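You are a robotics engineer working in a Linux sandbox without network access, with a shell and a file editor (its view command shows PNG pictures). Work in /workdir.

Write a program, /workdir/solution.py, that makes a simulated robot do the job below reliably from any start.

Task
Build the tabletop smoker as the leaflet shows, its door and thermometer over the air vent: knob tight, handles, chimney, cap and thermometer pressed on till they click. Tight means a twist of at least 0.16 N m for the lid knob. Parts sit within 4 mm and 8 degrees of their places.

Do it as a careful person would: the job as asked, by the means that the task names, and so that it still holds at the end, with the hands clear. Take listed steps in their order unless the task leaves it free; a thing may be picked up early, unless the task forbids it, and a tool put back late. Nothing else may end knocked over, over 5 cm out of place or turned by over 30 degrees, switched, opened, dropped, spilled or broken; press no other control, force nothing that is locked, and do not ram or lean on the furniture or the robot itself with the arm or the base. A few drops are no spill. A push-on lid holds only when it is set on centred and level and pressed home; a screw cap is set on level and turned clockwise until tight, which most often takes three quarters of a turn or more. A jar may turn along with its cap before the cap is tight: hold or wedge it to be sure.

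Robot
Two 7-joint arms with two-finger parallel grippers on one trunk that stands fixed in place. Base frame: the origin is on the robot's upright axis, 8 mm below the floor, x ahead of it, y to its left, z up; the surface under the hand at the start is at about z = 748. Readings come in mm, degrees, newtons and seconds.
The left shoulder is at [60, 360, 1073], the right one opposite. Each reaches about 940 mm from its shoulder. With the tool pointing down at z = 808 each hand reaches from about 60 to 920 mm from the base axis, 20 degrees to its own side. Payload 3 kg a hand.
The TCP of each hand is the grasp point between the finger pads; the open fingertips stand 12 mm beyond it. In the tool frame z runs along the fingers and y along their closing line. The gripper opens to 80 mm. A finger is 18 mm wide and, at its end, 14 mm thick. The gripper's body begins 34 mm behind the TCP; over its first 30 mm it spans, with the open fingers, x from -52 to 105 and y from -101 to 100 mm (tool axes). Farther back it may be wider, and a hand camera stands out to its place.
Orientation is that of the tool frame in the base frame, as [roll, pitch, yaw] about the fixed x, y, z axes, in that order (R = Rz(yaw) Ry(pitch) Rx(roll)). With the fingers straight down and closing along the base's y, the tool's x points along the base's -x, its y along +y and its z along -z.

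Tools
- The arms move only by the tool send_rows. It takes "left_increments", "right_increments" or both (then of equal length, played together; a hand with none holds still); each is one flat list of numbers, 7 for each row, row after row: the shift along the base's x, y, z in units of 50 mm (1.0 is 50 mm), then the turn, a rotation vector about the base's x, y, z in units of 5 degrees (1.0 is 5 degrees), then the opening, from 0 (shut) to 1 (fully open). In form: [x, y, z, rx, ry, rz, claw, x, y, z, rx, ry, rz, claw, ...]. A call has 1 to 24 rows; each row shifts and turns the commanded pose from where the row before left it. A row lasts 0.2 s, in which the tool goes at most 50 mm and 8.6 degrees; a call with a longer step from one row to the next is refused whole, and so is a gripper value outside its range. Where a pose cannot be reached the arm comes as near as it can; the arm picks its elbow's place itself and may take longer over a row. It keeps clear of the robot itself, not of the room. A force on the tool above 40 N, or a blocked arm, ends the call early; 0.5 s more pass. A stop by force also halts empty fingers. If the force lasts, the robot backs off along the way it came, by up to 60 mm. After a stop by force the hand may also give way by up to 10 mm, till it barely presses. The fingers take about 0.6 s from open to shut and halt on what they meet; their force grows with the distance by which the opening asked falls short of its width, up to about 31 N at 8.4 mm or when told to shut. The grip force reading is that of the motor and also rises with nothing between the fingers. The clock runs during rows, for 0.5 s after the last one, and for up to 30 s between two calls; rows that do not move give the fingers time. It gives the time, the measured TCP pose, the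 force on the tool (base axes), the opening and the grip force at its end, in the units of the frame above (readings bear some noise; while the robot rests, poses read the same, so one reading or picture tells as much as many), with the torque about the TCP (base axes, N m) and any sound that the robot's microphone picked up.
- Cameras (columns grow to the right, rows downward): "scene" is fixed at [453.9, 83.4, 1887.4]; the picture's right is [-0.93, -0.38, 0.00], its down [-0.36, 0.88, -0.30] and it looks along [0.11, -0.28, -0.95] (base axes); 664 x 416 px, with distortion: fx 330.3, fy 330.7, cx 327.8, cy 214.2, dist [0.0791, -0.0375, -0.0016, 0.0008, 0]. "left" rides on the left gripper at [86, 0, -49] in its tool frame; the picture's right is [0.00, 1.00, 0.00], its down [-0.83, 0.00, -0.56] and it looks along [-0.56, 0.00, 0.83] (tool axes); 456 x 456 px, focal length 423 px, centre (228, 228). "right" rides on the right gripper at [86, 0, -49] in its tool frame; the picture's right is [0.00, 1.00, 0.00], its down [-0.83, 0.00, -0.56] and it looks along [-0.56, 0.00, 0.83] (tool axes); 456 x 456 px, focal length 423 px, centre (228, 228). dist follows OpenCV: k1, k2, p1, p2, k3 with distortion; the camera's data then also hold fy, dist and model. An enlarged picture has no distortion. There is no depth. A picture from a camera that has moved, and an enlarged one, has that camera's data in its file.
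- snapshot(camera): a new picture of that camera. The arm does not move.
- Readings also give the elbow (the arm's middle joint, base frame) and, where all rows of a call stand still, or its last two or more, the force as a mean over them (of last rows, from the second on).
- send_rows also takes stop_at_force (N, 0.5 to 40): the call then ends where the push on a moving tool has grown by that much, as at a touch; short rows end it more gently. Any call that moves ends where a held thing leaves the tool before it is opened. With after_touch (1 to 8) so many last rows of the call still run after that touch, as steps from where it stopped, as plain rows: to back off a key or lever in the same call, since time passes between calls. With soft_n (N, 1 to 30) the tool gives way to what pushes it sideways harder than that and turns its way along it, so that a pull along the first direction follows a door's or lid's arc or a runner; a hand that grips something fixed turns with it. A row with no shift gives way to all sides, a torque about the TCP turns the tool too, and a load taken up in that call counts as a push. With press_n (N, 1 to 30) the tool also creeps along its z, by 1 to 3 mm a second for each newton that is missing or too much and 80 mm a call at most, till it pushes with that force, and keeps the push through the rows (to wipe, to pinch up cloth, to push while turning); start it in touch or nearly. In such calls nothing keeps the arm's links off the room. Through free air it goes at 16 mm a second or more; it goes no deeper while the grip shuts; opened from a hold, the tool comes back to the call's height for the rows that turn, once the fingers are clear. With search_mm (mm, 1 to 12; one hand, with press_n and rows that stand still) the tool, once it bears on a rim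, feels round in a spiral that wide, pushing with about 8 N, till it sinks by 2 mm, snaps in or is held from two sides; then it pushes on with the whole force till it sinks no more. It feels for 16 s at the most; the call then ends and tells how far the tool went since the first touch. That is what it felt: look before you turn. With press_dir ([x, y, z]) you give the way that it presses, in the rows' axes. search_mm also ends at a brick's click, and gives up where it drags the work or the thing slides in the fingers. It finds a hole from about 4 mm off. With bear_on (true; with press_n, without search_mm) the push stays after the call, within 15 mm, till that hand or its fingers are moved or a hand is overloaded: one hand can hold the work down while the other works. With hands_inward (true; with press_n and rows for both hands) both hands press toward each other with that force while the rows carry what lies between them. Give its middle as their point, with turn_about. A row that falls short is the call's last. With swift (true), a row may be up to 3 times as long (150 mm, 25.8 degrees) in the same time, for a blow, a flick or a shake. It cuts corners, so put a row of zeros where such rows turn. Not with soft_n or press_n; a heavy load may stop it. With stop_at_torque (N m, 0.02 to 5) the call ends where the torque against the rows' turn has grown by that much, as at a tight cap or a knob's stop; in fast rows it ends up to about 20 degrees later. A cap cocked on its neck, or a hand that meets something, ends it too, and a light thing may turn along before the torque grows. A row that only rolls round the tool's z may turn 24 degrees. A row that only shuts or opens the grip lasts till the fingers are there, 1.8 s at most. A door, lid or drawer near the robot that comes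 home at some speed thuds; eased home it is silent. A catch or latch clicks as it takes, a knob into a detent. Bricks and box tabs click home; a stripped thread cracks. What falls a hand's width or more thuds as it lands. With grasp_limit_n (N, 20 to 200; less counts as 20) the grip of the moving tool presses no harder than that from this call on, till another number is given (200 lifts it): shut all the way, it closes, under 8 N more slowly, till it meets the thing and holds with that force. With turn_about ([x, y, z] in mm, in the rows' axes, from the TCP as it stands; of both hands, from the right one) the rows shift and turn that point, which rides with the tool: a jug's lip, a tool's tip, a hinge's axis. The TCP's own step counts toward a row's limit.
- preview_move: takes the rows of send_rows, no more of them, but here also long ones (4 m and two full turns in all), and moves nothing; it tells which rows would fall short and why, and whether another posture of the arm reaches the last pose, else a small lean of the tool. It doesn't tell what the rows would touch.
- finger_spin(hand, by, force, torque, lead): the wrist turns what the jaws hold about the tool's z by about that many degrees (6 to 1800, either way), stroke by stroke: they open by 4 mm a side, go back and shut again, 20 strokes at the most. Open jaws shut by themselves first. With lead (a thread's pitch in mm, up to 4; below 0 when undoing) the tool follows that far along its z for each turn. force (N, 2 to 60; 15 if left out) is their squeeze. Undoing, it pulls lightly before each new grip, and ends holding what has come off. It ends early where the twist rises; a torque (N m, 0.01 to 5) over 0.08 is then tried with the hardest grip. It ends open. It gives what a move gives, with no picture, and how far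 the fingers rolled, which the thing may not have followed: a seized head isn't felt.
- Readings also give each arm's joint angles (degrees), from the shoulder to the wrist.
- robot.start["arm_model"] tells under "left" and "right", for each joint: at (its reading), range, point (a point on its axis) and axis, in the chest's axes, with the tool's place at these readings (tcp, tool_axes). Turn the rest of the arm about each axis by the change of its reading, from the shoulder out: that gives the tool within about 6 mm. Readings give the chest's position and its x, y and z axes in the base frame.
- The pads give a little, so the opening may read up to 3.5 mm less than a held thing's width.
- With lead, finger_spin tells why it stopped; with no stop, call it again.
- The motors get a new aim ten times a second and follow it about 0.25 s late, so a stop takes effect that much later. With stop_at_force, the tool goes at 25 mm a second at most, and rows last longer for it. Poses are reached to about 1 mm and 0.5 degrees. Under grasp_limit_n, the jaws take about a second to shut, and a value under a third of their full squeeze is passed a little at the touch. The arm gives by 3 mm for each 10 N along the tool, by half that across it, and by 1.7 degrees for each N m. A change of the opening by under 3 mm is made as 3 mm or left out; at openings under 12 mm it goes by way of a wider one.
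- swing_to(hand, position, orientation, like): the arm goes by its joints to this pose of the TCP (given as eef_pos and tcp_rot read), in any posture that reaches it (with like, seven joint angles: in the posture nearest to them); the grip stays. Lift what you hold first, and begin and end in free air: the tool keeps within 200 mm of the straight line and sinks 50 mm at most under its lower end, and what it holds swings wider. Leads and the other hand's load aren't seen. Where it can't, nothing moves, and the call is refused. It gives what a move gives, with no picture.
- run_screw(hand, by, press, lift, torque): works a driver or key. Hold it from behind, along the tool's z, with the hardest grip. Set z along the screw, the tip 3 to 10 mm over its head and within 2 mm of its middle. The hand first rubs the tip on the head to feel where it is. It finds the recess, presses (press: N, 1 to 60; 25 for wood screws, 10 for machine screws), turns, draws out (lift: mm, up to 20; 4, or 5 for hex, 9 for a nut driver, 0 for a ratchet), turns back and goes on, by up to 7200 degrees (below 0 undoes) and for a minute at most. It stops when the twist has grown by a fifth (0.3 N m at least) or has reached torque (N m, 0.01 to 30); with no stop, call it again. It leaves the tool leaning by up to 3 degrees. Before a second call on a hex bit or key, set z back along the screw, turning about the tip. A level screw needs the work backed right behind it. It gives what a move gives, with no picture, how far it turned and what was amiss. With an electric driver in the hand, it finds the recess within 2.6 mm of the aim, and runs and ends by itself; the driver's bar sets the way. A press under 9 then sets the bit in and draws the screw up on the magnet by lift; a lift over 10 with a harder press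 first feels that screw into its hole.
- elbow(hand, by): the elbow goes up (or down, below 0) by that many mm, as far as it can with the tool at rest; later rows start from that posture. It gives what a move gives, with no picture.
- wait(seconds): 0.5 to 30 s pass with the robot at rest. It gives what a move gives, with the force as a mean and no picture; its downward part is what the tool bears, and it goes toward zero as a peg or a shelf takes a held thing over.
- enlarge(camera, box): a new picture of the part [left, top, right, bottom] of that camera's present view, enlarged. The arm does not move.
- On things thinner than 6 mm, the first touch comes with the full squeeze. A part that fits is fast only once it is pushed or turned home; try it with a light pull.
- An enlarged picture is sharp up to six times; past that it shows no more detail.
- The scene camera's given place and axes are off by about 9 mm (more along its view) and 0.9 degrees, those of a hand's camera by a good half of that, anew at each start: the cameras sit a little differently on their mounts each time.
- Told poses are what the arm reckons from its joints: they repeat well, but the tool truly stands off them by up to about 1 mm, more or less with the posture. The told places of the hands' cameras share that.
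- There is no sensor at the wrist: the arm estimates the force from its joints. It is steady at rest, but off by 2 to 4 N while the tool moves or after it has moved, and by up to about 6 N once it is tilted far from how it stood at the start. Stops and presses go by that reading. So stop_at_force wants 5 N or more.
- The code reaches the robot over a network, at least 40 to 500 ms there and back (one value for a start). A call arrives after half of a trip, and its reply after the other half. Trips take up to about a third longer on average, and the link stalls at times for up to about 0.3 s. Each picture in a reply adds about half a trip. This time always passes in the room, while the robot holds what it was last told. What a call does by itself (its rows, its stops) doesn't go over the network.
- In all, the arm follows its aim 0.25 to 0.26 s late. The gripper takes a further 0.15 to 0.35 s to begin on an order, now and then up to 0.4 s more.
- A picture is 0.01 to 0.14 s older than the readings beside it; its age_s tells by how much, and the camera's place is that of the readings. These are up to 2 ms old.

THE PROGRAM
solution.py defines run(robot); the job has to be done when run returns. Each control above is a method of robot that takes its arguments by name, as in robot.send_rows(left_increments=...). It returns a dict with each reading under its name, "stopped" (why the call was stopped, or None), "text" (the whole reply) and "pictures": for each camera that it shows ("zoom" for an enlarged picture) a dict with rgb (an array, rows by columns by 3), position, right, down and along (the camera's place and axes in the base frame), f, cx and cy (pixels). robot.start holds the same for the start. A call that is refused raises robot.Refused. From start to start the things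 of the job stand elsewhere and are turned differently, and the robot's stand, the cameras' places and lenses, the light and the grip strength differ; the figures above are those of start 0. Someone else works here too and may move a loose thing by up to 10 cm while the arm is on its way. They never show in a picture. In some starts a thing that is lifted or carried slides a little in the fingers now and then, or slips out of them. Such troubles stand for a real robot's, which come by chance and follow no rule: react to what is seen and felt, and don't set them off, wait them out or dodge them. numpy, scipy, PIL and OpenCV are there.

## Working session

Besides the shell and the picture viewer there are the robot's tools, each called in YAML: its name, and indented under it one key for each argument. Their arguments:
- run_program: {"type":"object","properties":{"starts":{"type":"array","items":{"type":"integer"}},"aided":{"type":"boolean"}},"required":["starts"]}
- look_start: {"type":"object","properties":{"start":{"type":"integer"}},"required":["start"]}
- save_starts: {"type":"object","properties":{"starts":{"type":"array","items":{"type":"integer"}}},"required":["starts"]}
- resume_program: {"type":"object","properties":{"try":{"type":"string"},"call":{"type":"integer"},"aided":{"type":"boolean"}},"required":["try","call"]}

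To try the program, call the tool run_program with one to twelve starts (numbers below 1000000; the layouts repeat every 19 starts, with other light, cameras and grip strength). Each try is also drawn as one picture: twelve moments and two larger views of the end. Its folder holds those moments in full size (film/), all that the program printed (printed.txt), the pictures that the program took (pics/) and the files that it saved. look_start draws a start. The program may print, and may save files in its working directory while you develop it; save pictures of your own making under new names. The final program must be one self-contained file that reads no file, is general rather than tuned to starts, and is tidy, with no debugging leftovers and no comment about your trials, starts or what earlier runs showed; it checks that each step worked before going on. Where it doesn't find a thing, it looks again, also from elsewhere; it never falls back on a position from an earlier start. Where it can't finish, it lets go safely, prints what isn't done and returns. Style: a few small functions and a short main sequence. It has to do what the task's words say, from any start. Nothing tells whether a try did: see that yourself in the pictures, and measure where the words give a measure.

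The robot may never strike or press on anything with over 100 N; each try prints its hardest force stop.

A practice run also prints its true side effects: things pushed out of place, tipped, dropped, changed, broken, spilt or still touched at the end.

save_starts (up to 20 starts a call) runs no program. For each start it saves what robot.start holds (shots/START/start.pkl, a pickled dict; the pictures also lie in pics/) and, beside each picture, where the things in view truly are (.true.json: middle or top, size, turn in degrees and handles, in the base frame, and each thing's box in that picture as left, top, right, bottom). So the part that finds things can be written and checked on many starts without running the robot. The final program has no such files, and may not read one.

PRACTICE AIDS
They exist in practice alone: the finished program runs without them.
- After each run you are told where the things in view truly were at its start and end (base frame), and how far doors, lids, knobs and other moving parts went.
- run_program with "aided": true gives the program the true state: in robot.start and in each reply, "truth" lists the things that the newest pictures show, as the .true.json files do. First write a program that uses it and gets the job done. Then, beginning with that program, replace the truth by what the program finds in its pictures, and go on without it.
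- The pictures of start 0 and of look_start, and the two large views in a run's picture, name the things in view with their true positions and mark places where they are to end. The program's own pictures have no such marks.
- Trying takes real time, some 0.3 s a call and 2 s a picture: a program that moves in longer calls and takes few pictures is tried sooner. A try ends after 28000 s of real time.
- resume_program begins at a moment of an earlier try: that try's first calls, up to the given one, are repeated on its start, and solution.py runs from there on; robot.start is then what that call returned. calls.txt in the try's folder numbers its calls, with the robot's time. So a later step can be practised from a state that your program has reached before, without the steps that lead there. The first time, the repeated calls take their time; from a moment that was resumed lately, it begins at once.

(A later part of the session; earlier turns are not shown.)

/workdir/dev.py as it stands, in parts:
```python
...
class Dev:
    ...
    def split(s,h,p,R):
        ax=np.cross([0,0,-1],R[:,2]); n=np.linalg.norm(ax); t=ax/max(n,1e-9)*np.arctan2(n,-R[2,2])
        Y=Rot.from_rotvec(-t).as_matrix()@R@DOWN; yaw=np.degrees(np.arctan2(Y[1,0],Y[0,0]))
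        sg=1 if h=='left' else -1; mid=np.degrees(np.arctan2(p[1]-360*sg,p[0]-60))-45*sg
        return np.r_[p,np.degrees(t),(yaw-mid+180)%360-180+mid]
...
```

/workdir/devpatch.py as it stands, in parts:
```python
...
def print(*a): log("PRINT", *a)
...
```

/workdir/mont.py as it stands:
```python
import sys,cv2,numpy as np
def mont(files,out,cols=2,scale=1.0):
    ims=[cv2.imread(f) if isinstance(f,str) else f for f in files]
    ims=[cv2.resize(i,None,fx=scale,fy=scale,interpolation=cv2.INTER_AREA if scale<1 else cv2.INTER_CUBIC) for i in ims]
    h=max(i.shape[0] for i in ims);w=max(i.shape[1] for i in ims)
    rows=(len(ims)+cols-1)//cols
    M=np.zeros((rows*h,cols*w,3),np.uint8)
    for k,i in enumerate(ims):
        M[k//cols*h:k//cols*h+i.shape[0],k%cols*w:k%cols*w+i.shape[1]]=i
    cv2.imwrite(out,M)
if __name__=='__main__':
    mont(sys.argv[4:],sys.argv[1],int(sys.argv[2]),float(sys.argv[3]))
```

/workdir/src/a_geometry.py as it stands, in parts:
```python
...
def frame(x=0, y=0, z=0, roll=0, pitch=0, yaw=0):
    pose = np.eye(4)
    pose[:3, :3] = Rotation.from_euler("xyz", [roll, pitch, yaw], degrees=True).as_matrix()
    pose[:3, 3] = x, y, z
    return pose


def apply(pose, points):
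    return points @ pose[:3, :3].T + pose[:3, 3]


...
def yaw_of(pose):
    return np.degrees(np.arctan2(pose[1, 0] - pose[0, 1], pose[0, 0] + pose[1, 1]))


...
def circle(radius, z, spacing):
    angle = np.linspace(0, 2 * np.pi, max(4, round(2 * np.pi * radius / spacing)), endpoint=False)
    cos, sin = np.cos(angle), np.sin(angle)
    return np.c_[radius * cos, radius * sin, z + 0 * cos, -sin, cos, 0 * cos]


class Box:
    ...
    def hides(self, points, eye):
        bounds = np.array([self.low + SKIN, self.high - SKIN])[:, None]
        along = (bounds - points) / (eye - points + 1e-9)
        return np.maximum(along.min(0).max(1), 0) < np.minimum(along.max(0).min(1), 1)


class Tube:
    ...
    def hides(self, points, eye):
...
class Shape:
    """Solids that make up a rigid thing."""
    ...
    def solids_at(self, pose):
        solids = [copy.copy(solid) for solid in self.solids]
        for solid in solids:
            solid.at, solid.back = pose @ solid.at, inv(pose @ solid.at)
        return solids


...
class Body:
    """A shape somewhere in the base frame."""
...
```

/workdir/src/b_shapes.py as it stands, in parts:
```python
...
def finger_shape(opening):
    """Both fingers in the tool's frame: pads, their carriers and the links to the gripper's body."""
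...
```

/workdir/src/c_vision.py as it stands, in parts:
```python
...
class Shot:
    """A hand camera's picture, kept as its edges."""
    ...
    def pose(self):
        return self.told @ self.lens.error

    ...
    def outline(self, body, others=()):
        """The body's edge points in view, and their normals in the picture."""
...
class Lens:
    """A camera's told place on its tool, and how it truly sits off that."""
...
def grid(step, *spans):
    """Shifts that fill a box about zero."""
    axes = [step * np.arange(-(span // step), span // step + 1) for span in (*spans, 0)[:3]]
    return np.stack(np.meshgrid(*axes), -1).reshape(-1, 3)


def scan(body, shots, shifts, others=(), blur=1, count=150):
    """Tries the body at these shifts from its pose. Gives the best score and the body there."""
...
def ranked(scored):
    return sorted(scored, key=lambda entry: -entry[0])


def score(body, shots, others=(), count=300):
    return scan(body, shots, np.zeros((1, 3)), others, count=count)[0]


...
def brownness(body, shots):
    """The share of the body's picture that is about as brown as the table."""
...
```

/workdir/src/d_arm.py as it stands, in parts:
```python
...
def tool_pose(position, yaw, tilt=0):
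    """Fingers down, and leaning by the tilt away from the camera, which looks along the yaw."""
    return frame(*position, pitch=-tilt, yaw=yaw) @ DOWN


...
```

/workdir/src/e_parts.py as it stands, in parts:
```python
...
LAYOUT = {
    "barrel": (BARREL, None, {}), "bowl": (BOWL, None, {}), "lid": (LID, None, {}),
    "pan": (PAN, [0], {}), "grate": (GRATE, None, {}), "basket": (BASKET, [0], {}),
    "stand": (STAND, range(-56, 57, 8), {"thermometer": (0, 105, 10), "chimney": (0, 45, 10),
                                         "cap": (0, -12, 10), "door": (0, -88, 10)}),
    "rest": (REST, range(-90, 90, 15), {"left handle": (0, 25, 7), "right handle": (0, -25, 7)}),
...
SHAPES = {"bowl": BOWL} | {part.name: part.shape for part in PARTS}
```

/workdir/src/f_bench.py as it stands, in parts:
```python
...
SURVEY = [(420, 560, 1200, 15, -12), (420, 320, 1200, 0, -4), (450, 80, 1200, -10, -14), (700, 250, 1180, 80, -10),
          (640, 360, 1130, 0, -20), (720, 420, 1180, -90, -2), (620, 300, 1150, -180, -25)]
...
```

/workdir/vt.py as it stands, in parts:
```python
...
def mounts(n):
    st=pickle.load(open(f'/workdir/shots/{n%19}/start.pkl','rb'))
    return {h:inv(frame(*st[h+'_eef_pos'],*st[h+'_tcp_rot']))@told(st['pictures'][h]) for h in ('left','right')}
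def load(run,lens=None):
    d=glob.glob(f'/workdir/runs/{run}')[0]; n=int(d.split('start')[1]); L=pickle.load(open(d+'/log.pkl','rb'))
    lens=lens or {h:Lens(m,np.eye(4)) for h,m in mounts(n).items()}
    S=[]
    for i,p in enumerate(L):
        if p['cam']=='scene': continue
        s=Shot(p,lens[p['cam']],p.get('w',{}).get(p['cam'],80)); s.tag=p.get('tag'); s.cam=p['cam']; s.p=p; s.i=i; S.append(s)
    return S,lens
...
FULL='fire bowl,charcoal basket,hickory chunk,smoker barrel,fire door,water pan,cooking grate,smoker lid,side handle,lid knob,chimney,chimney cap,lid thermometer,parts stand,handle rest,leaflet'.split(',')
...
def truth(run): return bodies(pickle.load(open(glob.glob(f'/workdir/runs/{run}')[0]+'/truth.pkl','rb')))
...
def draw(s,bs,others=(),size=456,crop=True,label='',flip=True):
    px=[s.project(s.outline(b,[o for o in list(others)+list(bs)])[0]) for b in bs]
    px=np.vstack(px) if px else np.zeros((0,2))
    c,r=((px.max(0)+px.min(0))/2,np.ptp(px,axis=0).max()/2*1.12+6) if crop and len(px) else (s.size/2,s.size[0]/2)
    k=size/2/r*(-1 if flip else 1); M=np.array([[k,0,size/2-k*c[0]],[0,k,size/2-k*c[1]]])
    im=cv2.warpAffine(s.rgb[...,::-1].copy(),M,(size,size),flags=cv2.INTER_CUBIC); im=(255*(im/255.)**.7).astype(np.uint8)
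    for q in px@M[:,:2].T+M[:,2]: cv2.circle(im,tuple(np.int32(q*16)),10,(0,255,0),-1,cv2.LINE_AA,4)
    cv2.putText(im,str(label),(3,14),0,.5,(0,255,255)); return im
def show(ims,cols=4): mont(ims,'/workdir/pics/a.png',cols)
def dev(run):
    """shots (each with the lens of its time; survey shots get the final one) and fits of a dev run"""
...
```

View /workdir/pics/a.png

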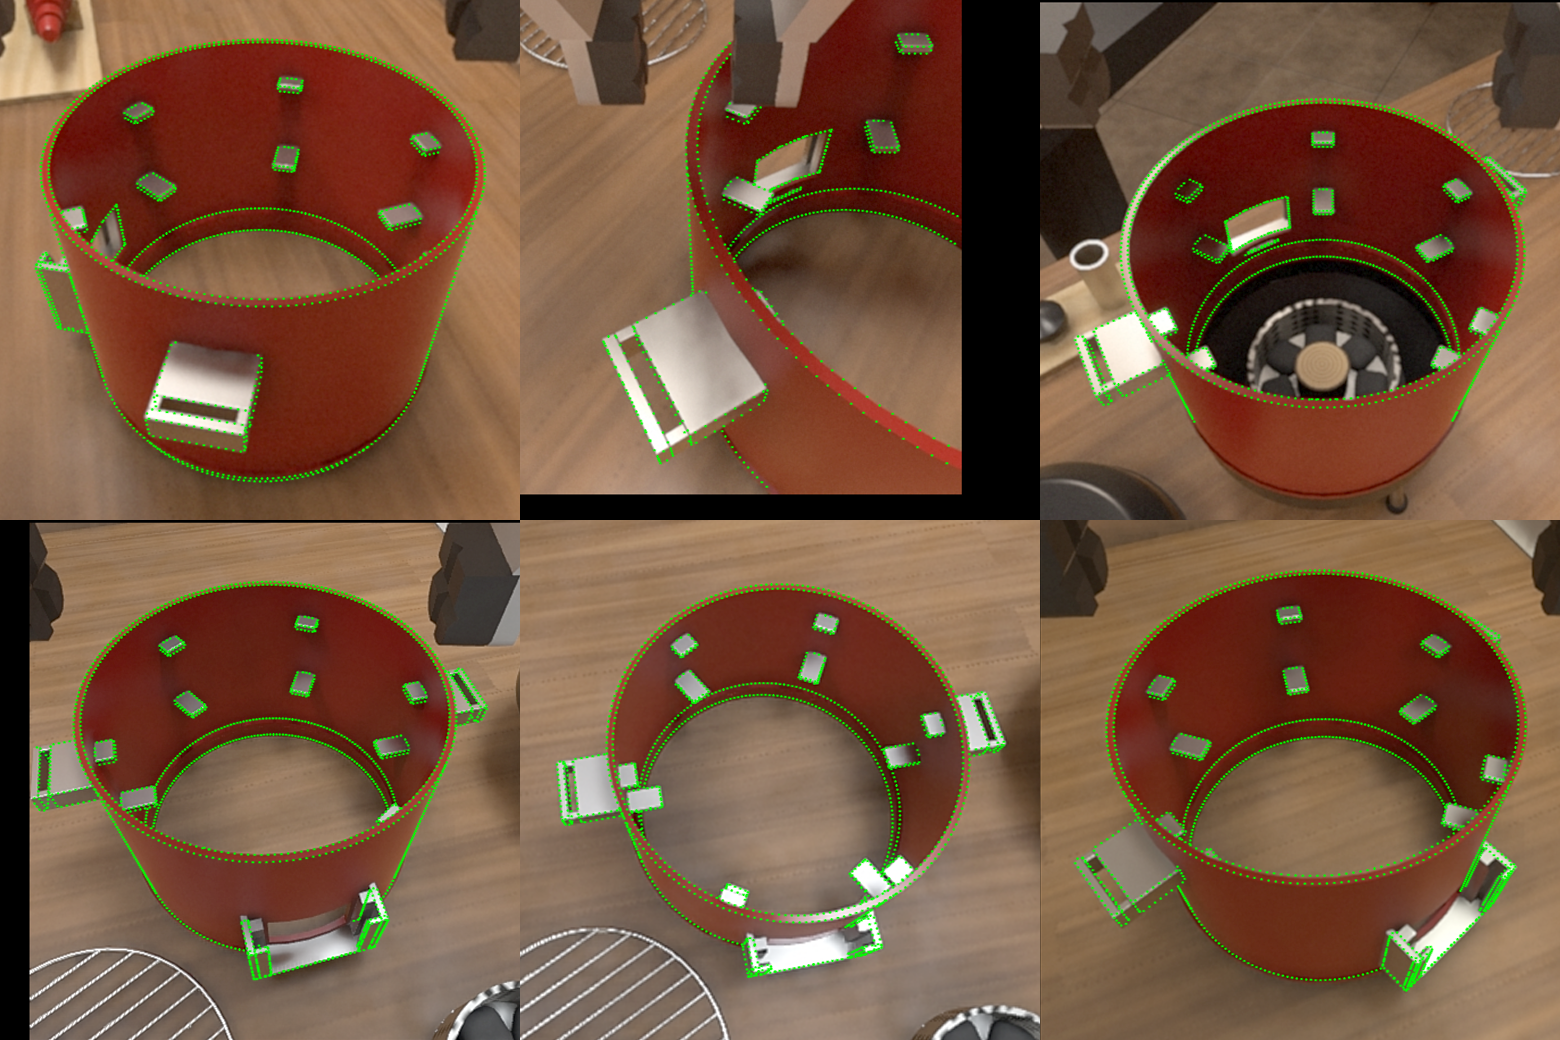

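```bash
cd /workdir && export OMP_NUM_THREADS=1 OPENBLAS_NUM_THREADS=1 && cat > t8.py <<'E'
from vt import *
ims=[]
for run,old,name in (('018_start4','015_start4','knob'),('018_start8','016_start8','rest')):
    D=pickle.load(open(f'runs/{run}/dev.pkl','rb'))
    P=D['shots']; print(run,len(P),sorted({x['name'] for p in P for x in p['truth'] or []}))
    sh=[]
    for p in P[:14]:
        e=next(q for q in P[14:] if q['cam']==p['cam']); s=Shot(p,Lens(p['mount'],e['error']),p['opening']); sh.append(s)
    W=truth(old); things={k:Body(globals()[n],Q) for k,(n,Q) in P[-1]['things'].items()}
    print({k:v.pose[:2,3].round() for k,v in W.items()})
    if name not in W: continue
    print('table',P[-1]['table'],W[name].pose[:3,3],yaw_of(W[name].pose))
    for k in things:
        if k in W and norm((things[k].pose-W[k].pose)[:3,3])>4: print('  off',k,(things[k].pose-W[k].pose)[:3,3])
    b=W[name]; bs=[b]+([W['handle'],W['handle2']] if name=='rest' else [])
    for i,s in enumerate(sh):
        if len(s.outline(b,list(things.values()))[0]): ims.append(draw(s,bs,list(things.values()),220,label=f'{i} {score(b,[s],list(things.values())):.2f} {brownness(b,[s]):.2f}'))
    print(score(b,sh,list(things.values())),brownness(b,sh))
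show(ims,6)
E
python3 t8.py; cat lay.py | head -30
```

```text
018_start4 28 ['charcoal basket', 'chimney', 'chimney cap', 'cooking grate', 'fire bowl', 'fire door', 'hickory chunk', 'hopper', 'lid thermometer', 'parts stand', 'side handle', 'skin spout', 'smoker barrel', 'smoker lid', 'water pan']
{'bowl': array([750.,  31.]), 'basket': array([554., 167.]), 'chunk': array([517.,  25.]), 'barrel': array([729., 287.]), 'door': array([ 597., -219.]), 'pan': array([ 764., -495.]), 'grate': array([545., 388.]), 'lid': array([ 806., -187.]), 'handle': array([ 870., -324.]), 'handle2': array([ 889., -370.]), 'chimney': array([577., -88.]), 'cap': array([ 586., -144.]), 'thermometer': array([568., -28.]), 'stand': array([ 584., -132.]), 'rest': array([ 879., -347.]), 'leaflet': array([1008., -169.])}
018_start8 28 ['charcoal basket', 'chimney', 'chimney cap', 'cooking grate', 'fire bowl', 'fire door', 'hickory chunk', 'hopper', 'leaflet', 'lid knob', 'lid thermometer', 'parts stand', 'pulp bowl', 'side handle', 'skin spout', 'smoker barrel', 'smoker lid', 'water pan']
{'bowl': array([ 701., -256.]), 'basket': array([624., -52.]), 'chunk': array([ 508., -137.]), 'barrel': array([ 928., -145.]), 'door': array([ 409., -390.]), 'pan': array([ 360., -656.]), 'grate': array([723., 152.]), 'lid': array([ 600., -465.]), 'handle': array([ 617., -668.]), 'handle2': array([ 579., -701.]), 'knob': array([ 435., -503.]), 'chimney': array([ 488., -283.]), 'cap': array([ 454., -330.]), 'thermometer': array([ 524., -235.]), 'stand': array([ 461., -320.]), 'leaflet': array([ 778., -569.]), 'rest': array([ 598., -685.])}
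table 744.9404611152236 [ 598. -685.  745.] -49.00000000000001
0.3332149970349927 0.8613518197573656
import json,pickle,numpy as np
for s in range(19):
    T={}
    for c in ('scene','left','right'):
        for t in json.load(open(f'shots/{s}/pics/000_{c}.true.json'))['things']:
            T[(t['name'],tuple(t['centre']))]=t
    st=pickle.load(open(f'shots/{s}/start.pkl','rb'))
    p=st['pictures']['scene']
    print(s,'cam',p['position'],p['along'].round(2),p['f'],p['rgb'].shape[:2],'L',st['left_eef_pos'],'R',st['right_eef_pos'],st['pictures']['left']['f'],st['pictures']['left']['rgb'].shape[:2])
    print('   ',' '.join(f"{t['name'].split()[-1]}({t['centre'][0]:.0f},{t['centre'][1]:.0f},{t['yaw']:.0f})" for t in T.values()), 'z',min(t['foot_top_z'][0] for t in T.values()))
```

```bash
cd /workdir && grep -i -o '"name": "lid knob"[^}]*}' shots/4/pics/*.true.json | head -c 600; python3 lay.py | grep -o -E "^[0-9]+ |knob\([^)]*\)|pan\([^)]*\)" | tr '\n' ' ' | head -c 1500; echo; grep -i -o "lid knob[^;]*;" runs/018_start4/printed.txt | head -c 400
```

```text
0  pan(337,-559,-125) 1  pan(648,-340,-79) knob(831,-423,33) 2  pan(661,-397,-77) knob(949,-452,66) 3  pan(735,-442,-51) knob(680,-319,-39) 4  pan(764,-495,131) 5  pan(715,-393,87) knob(767,-229,-50) 6  pan(743,-522,50) knob(729,-346,-46) 7  pan(778,-607,-48) knob(675,-409,37) 8  pan(360,-656,-172) knob(435,-503,-164) 9  pan(736,-378,138) knob(816,-292,144) 10  pan(681,-417,-116) knob(737,-262,-84) 11  pan(384,-529,-151) knob(326,-391,36) 12  pan(693,-387,50) knob(830,-456,-177) 13  pan(359,-692,-103) knob(570,-755,70) 14  pan(381,-555,-104) knob(466,-701,28) 15  pan(491,-366,-159) knob(534,-506,126) 16  pan(643,-409,64) knob(900,-300,-120) 17  pan(667,-487,-68) knob(840,-461,-37) 18  pan(706,-467,97) knob(859,-314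,-84) 
```

View /workdir/pics/a.png

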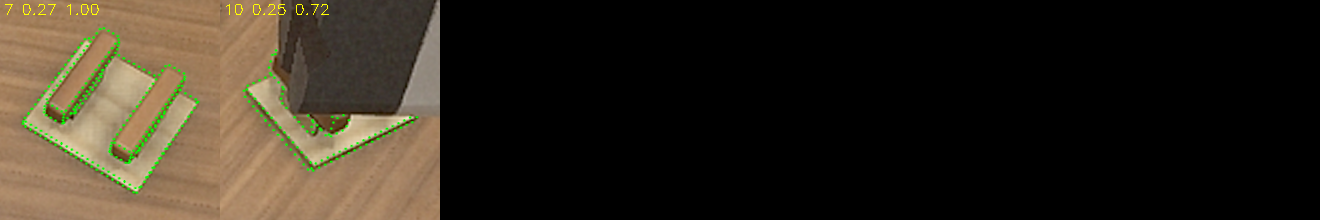

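```bash
cd /workdir && export OMP_NUM_THREADS=1 OPENBLAS_NUM_THREADS=1 && cat > t9.py <<'E'
from vt import *
D=pickle.load(open(f'runs/018_start4/dev.pkl','rb')); P=D['shots']
ims=[]
things={k:Body(globals()[n],Q) for k,(n,Q) in P[-1]['things'].items()}
for i in range(7,14):
    p=P[i]; e=next(q for q in P[14:] if q['cam']==p['cam']); s=Shot(p,Lens(p['mount'],e['error']),p['opening'])
    ims.append(draw(s,[],[],380,False,i))
show(ims,4)
E
python3 t9.py
```

```text
(no output)
```

View /workdir/pics/a.png

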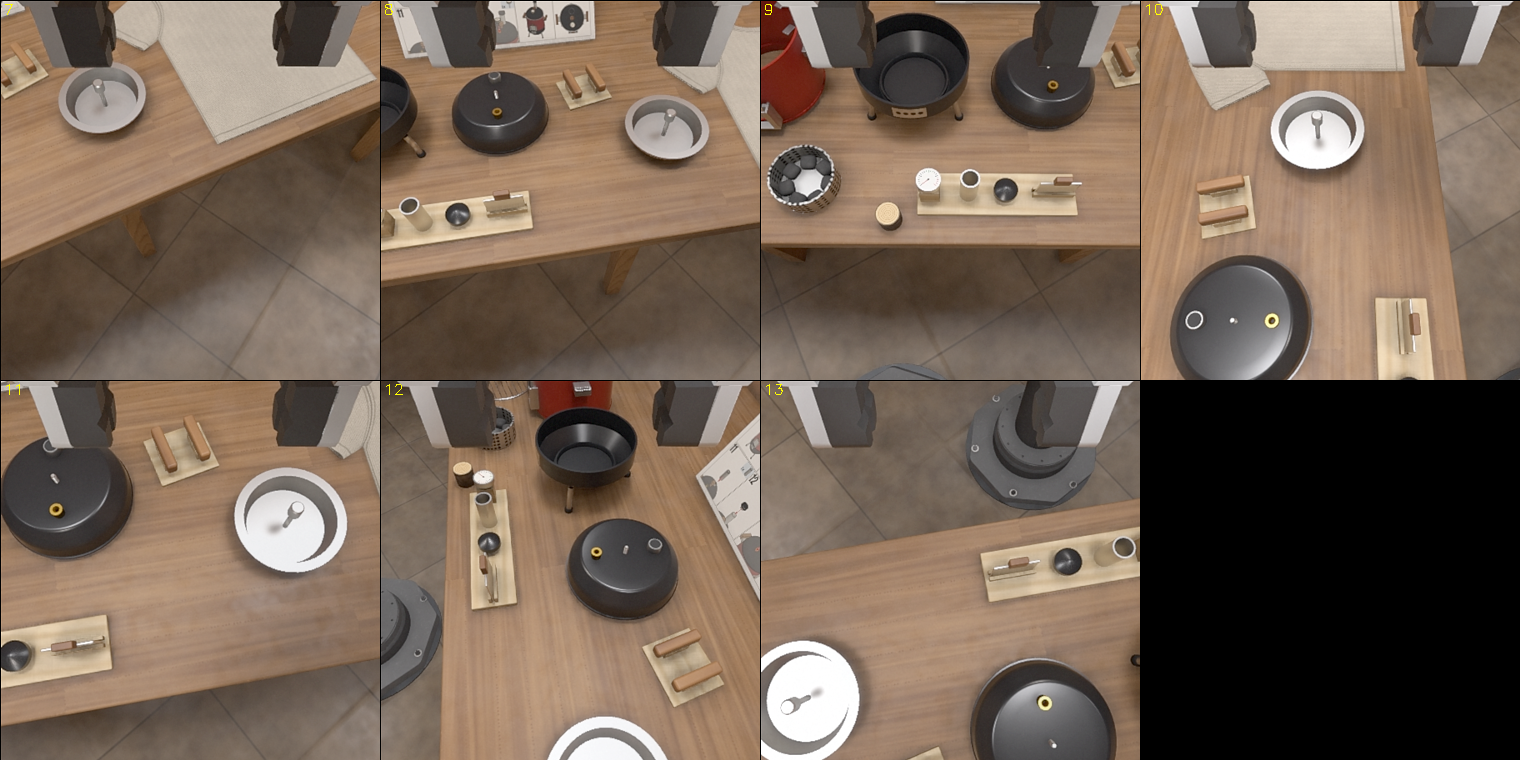

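look_start:
  start: 4

```text
clock: 0.0
left_eef_pos: [602.7, 309.8, 1099.8]
left_tcp_rot: [-180.0, 0.0, -180.0]
left_ft_force: [0.0, 0.0, 0.0]
left_ft_torque: [0.0, 0.0, 0.0]
left_width: 80.0
left_grasp_force: 0.0
left_joint angles: [5.1, -1.6, 0.2, 116.2, 0.0, 65.5, 5.2]
left_elbow: [133.1, 352.8, 1391.1]
right_eef_pos: [487.0, -179.8, 1116.3]
right_tcp_rot: [180.0, 0.0, -180.0]
right_ft_force: [0.0, 0.0, 0.0]
right_ft_torque: [0.0, 0.0, 0.0]
right_width: 80.0
right_grasp_force: 0.0
right_joint angles: [12.1, -16.6, 9.9, 129.7, 3.1, 66.8, 20.4]
right_elbow: [45.1, -348.9, 1399.0]
chest position: [-0.1, 0.1, 1073.2]
chest axes: [[1.0, 0.0, 0.0], [0.0, 1.0, 0.0], [0.0, 0.0, 1.0]]
pictures: runs/019_start4/pics/000_scene.png, runs/019_start4/pics/000_right.png, runs/019_start4/pics/000_left.png
```

```bash
cd /workdir && head -c 2500 runs/018_start4/printed.txt
```

```text
(no output)
```

```bash
cd /workdir && python3 -c "
import cv2
a=cv2.imread('runs/019_start4/pics/000_scene.png'); b=cv2.imread('shots/4/pics/000_scene.png')
import numpy as np
cv2.imwrite('pics/a.png',np.vstack([cv2.resize(x,None,fx=1.8,fy=1.8,interpolation=cv2.INTER_CUBIC) for x in (a,b)]))"
```

```text
(no output)
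```

View /workdir/pics/a.png

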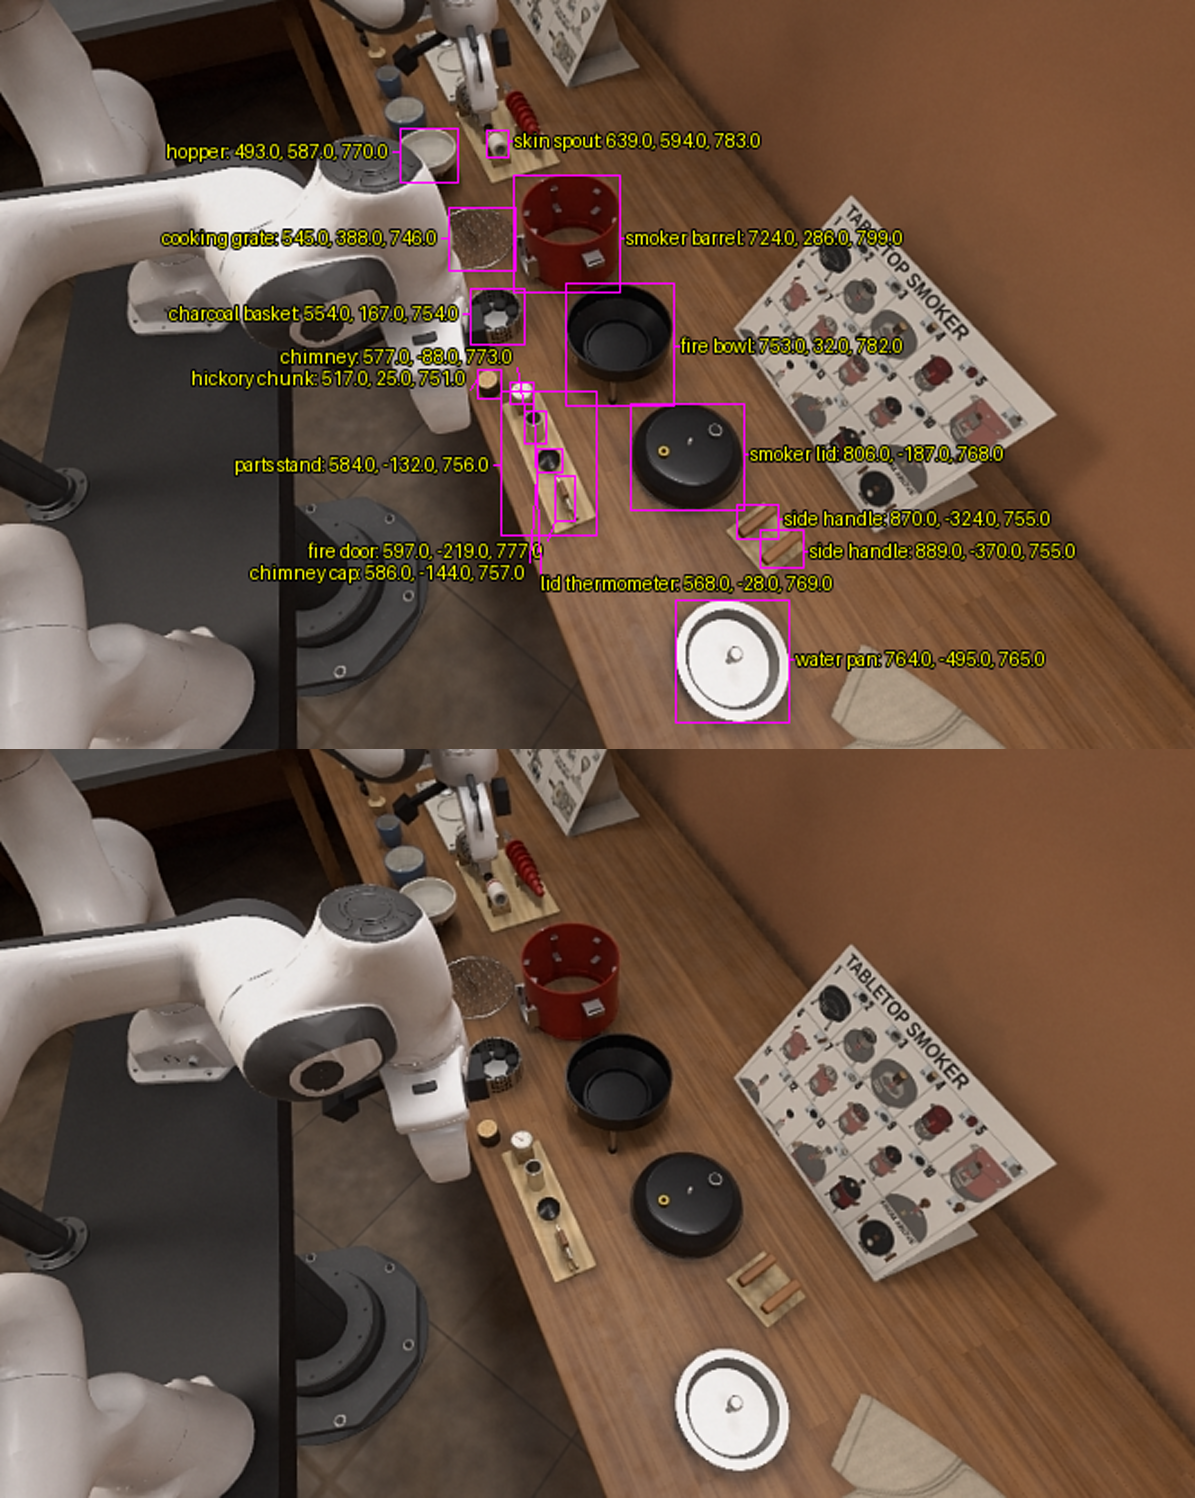

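View /workdir/runs/018_start4/film.png

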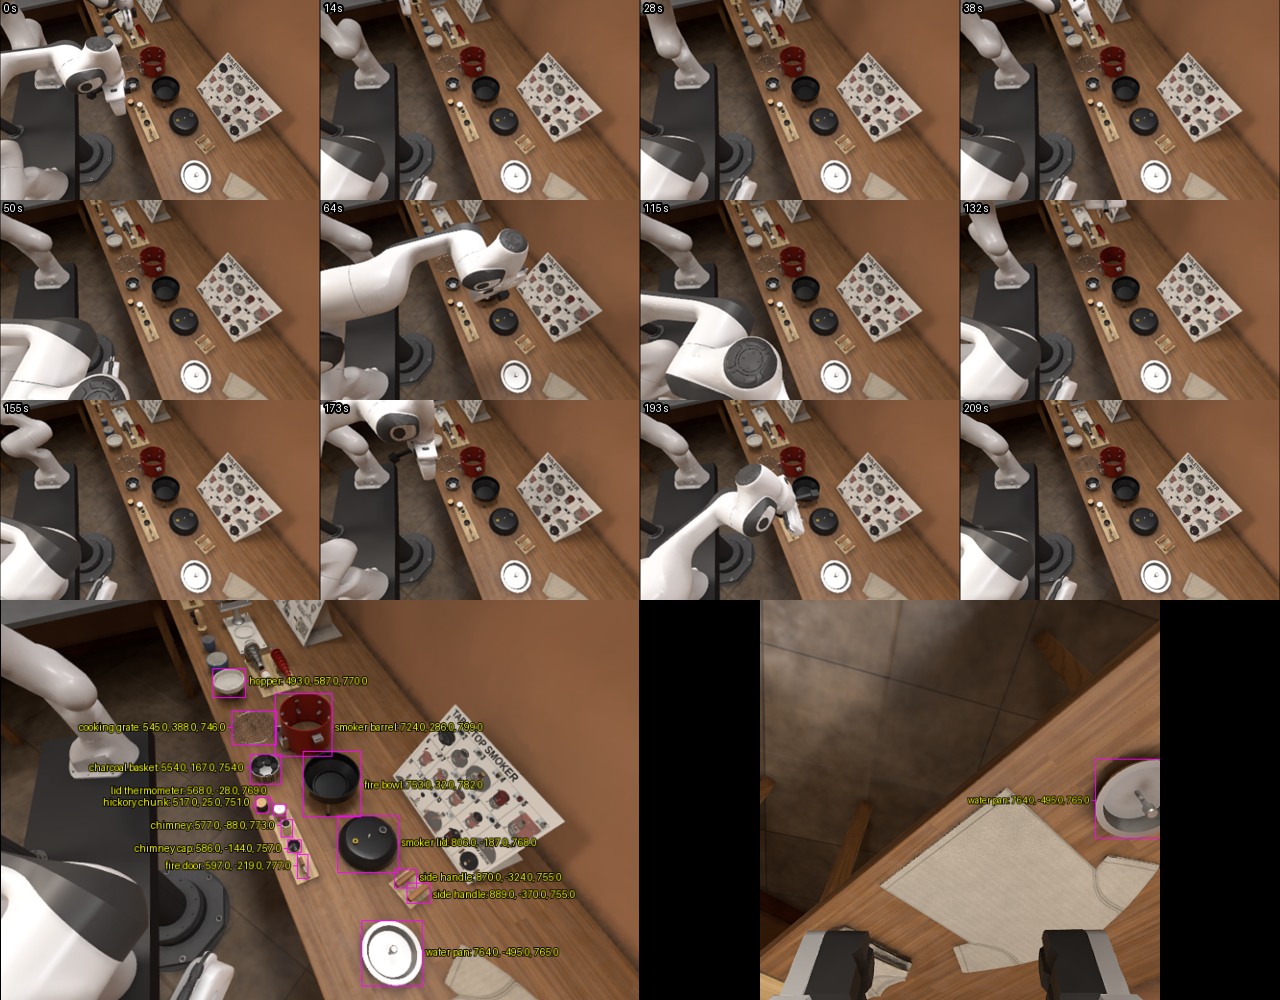

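```bash
cd /workdir && cat > t9.py <<'E'
import json,numpy as np
for s in range(19):
    T={}
    for c in ('scene','left','right'):
        for t in json.load(open(f'shots/{s}/pics/000_{c}.true.json'))['things']: T[t['name']]=t
    if 'parts stand' not in T or 'fire bowl' not in T: print(s,'-'); continue
    a=np.radians(T['parts stand']['yaw']+90); R=np.array([[np.cos(a),np.sin(a)],[-np.sin(a),np.cos(a)]]); o=np.array(T['fire bowl']['centre'][:2])
    print(s,round(np.degrees(a)),*(f"{k.split()[-1]}{(R@(np.array(T[k]['centre'][:2])-o)).round()}" for k in ('lid knob','smoker lid','water pan','side handle','parts stand','hickory chunk') if k in T))
E
python3 t9.py; python3 -c "
import json
for c in ('scene','left','right'):
    d=json.load(open(f'/workdir/shots/4/pics/000_{c}.true.json')); print(c,d.keys(),[t['name'] for t in d['things']])
import pickle
print(pickle.load(open('/workdir/shots/4/start.pkl','rb'))['text'][-600:])
"
```

```text
0 -29 lid[   9. -217.] pan[-147. -380.] handle[ 122. -439.] stand[-193. -136.] chunk[-206.   96.]
1 11 knob[  13. -490.] lid[  15. -225.] pan[-151. -374.] handle[  76. -443.] stand[-194. -133.] chunk[-193.   67.]
2 12 knob[ 104. -520.] lid[   4. -237.] pan[-166. -406.] handle[  52. -458.] stand[-216. -157.] chunk[-254.   15.]
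3 20 knob[-181. -336.] lid[  -6. -229.] pan[-171. -471.] handle[  40. -468.] stand[-194. -161.] chunk[-214.   31.]
4 9 lid[  18. -225.] pan[ -72. -522.] handle[  71. -418.] stand[-193. -136.] chunk[-234.   30.]
5 12 knob[ -31. -349.] lid[  11. -228.] pan[-116. -499.] handle[ 102. -457.] stand[-187. -181.] chunk[-241.  -22.]
6 24 knob[-124. -286.] lid[ -23. -229.] pan[-183. -453.] handle[   9. -468.] stand[-179. -113.] chunk[-180.  128.]
7 11 knob[-134. -314.] lid[  21. -233.] pan[ -71. -528.] handle[ 104. -407.] stand[-193. -136.] chunk[-227.   30.]
8 -36 knob[ -73. -357.] lid[  38. -229.] pan[ -44. -525.] handle[ 160. -433.] stand[-160. -194.] chunk[-229.  -18.]
9 -
10 10 knob[ -59. -317.] lid[  15. -225.] pan[-141. -460.] handle[  93. -430.] stand[-191. -166.] chunk[-231.  101.]
11 -25 knob[-242. -367.] lid[  12. -231.] pan[-131. -467.] handle[ 111. -441.] stand[-196. -153.] chunk[-235.  154.]
12 18 knob[ -54. -493.] lid[  15. -225.] pan[-163. -385.] handle[  56. -452.] stand[-194. -134.] chunk[-239.   65.]
13 -31 knob[ 155. -475.] lid[  26. -246.] pan[ -58. -530.] handle[ 105. -423.] stand[-181. -195.] chunk[-238.   61.]
14 -28 knob[   4. -467.] lid[  15. -226.] pan[-140. -378.] handle[ 101. -457.] stand[-193. -135.] chunk[-183.   69.]
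15 -25 knob[ -43. -510.] lid[  24. -225.] pan[-142. -401.] handle[  97. -420.] stand[-184. -159.] chunk[-222.   22.]
16 9 knob[ 106. -369.] lid[  16. -225.] pan[-165. -437.] handle[  49. -453.] stand[-194. -134.] chunk[-234.  125.]
17 10 knob[ -17. -523.] lid[ -61. -245.] pan[-192. -519.] handle[  70. -473.] stand[-195. -146.] chunk[-264.   20.]
18 14 knob[  36. -343.] lid[   5. -236.] pan[-149. -454.] handle[  69. -462.] stand[-193. -135.] chunk[-193.   65.]
scene dict_keys(['time_s', 'things']) ['fire bowl', 'charcoal basket', 'hickory chunk', 'smoker barrel', 'fire door', 'water pan', 'cooking grate', 'smoker lid', 'side handle', 'side handle', 'chimney', 'chimney cap', 'lid thermometer', 'parts stand', 'skin spout', 'hopper']
left dict_keys(['time_s', 'things']) ['fire bowl', 'charcoal basket', 'hickory chunk', 'smoker barrel', 'fire door', 'water pan', 'cooking grate', 'smoker lid', 'side handle', 'side handle', 'chimney', 'chimney cap', 'lid thermometer', 'parts stand', 'skin spout', 'hopper']
right dict_keys(['time_s', 'things']) ['fire bowl', 'charcoal basket', 'hickory chunk', 'smoker barrel', 'fire door', 'water pan', 'cooking grate', 'smoker lid', 'side handle', 'side handle', 'chimney', 'chimney cap', 'lid thermometer', 'parts stand', 'skin spout', 'hopper']
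t: [-180.0, 0.0, -180.0]
left_ft_force: [0.0, 0.0, 0.0]
left_ft_torque: [0.0, 0.0, 0.0]
left_width: 80.0
left_grasp_force: 0.0
left_joint angles: [5.1, -1.6, 0.2, 116.2, 0.0, 65.5, 5.2]
left_elbow: [133.1, 352.8, 1391.1]
right_eef_pos: [487.0, -179.8, 1116.3]
right_tcp_rot: [180.0, 0.0, -180.0]
right_ft_force: [0.0, 0.0, 0.0]
right_ft_torque: [0.0, 0.0, 0.0]
right_width: 80.0
right_grasp_force: 0.0
right_joint angles: [12.1, -16.6, 9.9, 129.7, 3.1, 66.8, 20.4]
right_elbow: [45.1, -348.9, 1399.0]
chest position: [-0.1, 0.1, 1073.2]
chest axes: [[1.0, 0.0, 0.0], [0.0, 1.0, 0.0], [0.0, 0.0, 1.0]]
```

```bash
cd /workdir && export OMP_NUM_THREADS=1 OPENBLAS_NUM_THREADS=1 && cat > t9.py <<'E'
from vt import *
D=pickle.load(open(f'runs/018_start4/dev.pkl','rb')); P=D['shots']
ims=[]
for i in range(0,7):
    p=P[i]; e=next(q for q in P[14:] if q['cam']==p['cam']); s=Shot(p,Lens(p['mount'],e['error']),p['opening'])
    ims.append(draw(s,[],[],380,False,i))
show(ims,4)
E
python3 t9.py
```

```text
(no output)
```

View /workdir/pics/a.png

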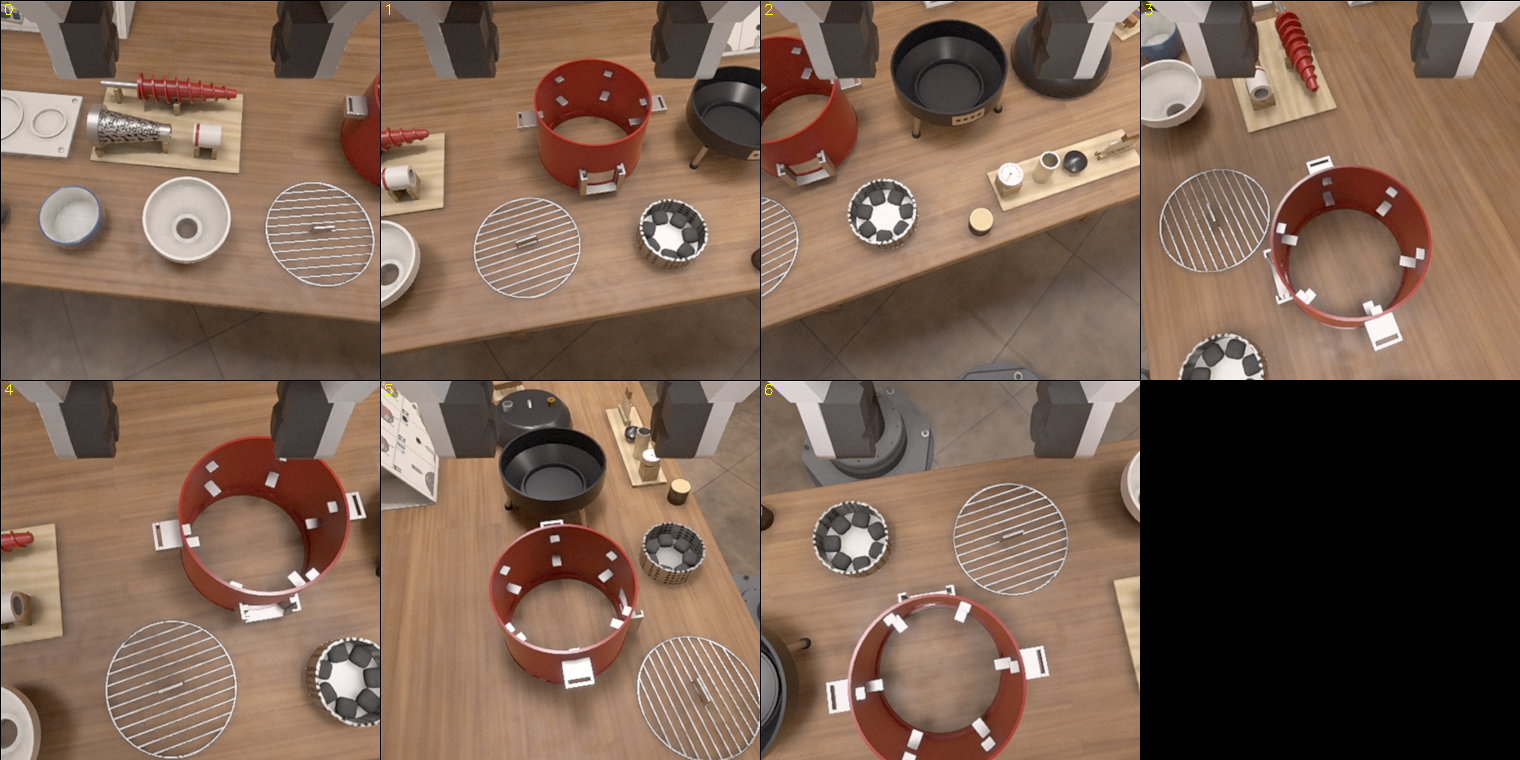

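```bash
cd /workdir && export OMP_NUM_THREADS=1 OPENBLAS_NUM_THREADS=1 && cat > t8.py <<'E'
from vt import *
D=pickle.load(open(f'runs/018_start8/dev.pkl','rb')); P=D['shots']
sh=[Shot(p,Lens(p['mount'],next(q for q in P[14:] if q['cam']==p['cam'])['error']),p['opening']) for p in P[:14]]
things={k:Body(globals()[n],Q) for k,(n,Q) in P[-1]['things'].items()}; table=P[-1]['table']
shape,turns,c=LAYOUT['rest']; whole=Shape(*shape.solids,*(s for part,at in c.items() for s in SHAPES[part].solids_at(frame(*at))))
poses=[frame(x,y,table,yaw=yaw) for x in range(350,1000,200) for y in range(-800,700,200) for yaw in turns]
t=time.time()
rough=ranked(scan(Body(whole,pose),sh,grid(4,104,104),list(things.values()),blur=3,count=90) for pose in poses); print(time.time()-t)
for i,(m,b) in enumerate(rough[:60]):
    if i<14 or norm(b.pose[:2,3]-[598,-685])<15: print(i,round(m,2),b.pose[:2,3],round(yaw_of(b.pose)))
E
python3 t8.py
```

```text
22.042949438095093
0 0.21 [ 926. -788.] -90
1 0.2 [ 922. -792.] 0
2 0.19 [ 882. -740.] -30
3 0.19 [ 910. -828.] -45
4 0.19 [ 886. -732.] -15
5 0.18 [ 938. -196.] -90
6 0.17 [ 850. -816.] 15
7 0.17 [ 886. -744.] 60
8 0.17 [962. 636.] 75
9 0.17 [ 894. -732.] 75
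10 0.17 [ 722. -208.] 0
11 0.16 [ 938. -192.] 0
12 0.16 [ 854. -808.] -75
13 0.16 [ 846. -540.] -30
29 0.13 [ 606. -696.] -45
51 0.11 [ 594. -696.] -60
58 0.11 [ 598. -684.] -45
```

```bash
cd /workdir && export OMP_NUM_THREADS=1 OPENBLAS_NUM_THREADS=1 && cat > t9.py <<'E'
# coverage of the survey: how many views see each table point (z=770), with all known part places marked
from vt import *
import json
M=mounts(0)
def cover(SURVEY,op=44):
    X,Y=np.meshgrid(np.arange(250,1101,10),np.arange(-900,701,10),indexing='ij'); P=np.c_[X.ravel(),Y.ravel(),0*X.ravel()+765.]; n=np.zeros(len(P))
    for h,side in (('left',1),('right',-1)):
        for x,y,z,yaw,tilt in SURVEY:
            T=tool_pose([x,y*side,z],yaw*side,tilt); C=T@M[h]; L=apply(inv(C),P); px=L[:,:2]/L[:,2:]*423
            n+=(abs(px)<205).all(1)&~Body(finger_shape(op),T).hides(P,C[:3,3])
    im=cv2.applyColorMap(np.uint8(np.clip(n,0,5)*50).reshape(X.shape),cv2.COLORMAP_JET); im=cv2.resize(im,None,fx=5,fy=5,interpolation=0)
    for s in range(19):
        for c in ('scene','left','right'):
            for t in json.load(open(f'shots/{s}/pics/000_{c}.true.json'))['things']:
                if t['name'] in FULL[:-1]: cv2.circle(im,(int((t['centre'][1]+905)/2),int((t['centre'][0]-245)/2)),2,(255,255,255),-1)
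    return im[::-1,::-1]
new=[(420,560,1200,15,-12),(420,320,1200,0,-4),(450,80,1200,-10,-14),(700,250,1180,80,-10),(520,520,1200,90,-12),(640,360,1130,0,-20),(720,420,1180,-90,-2),(620,300,1150,-180,-25)]
cv2.imwrite('pics/a.png',np.vstack([cover(SURVEY),cover(new)]))
E
python3 t9.py
```

```text
(no output)
```

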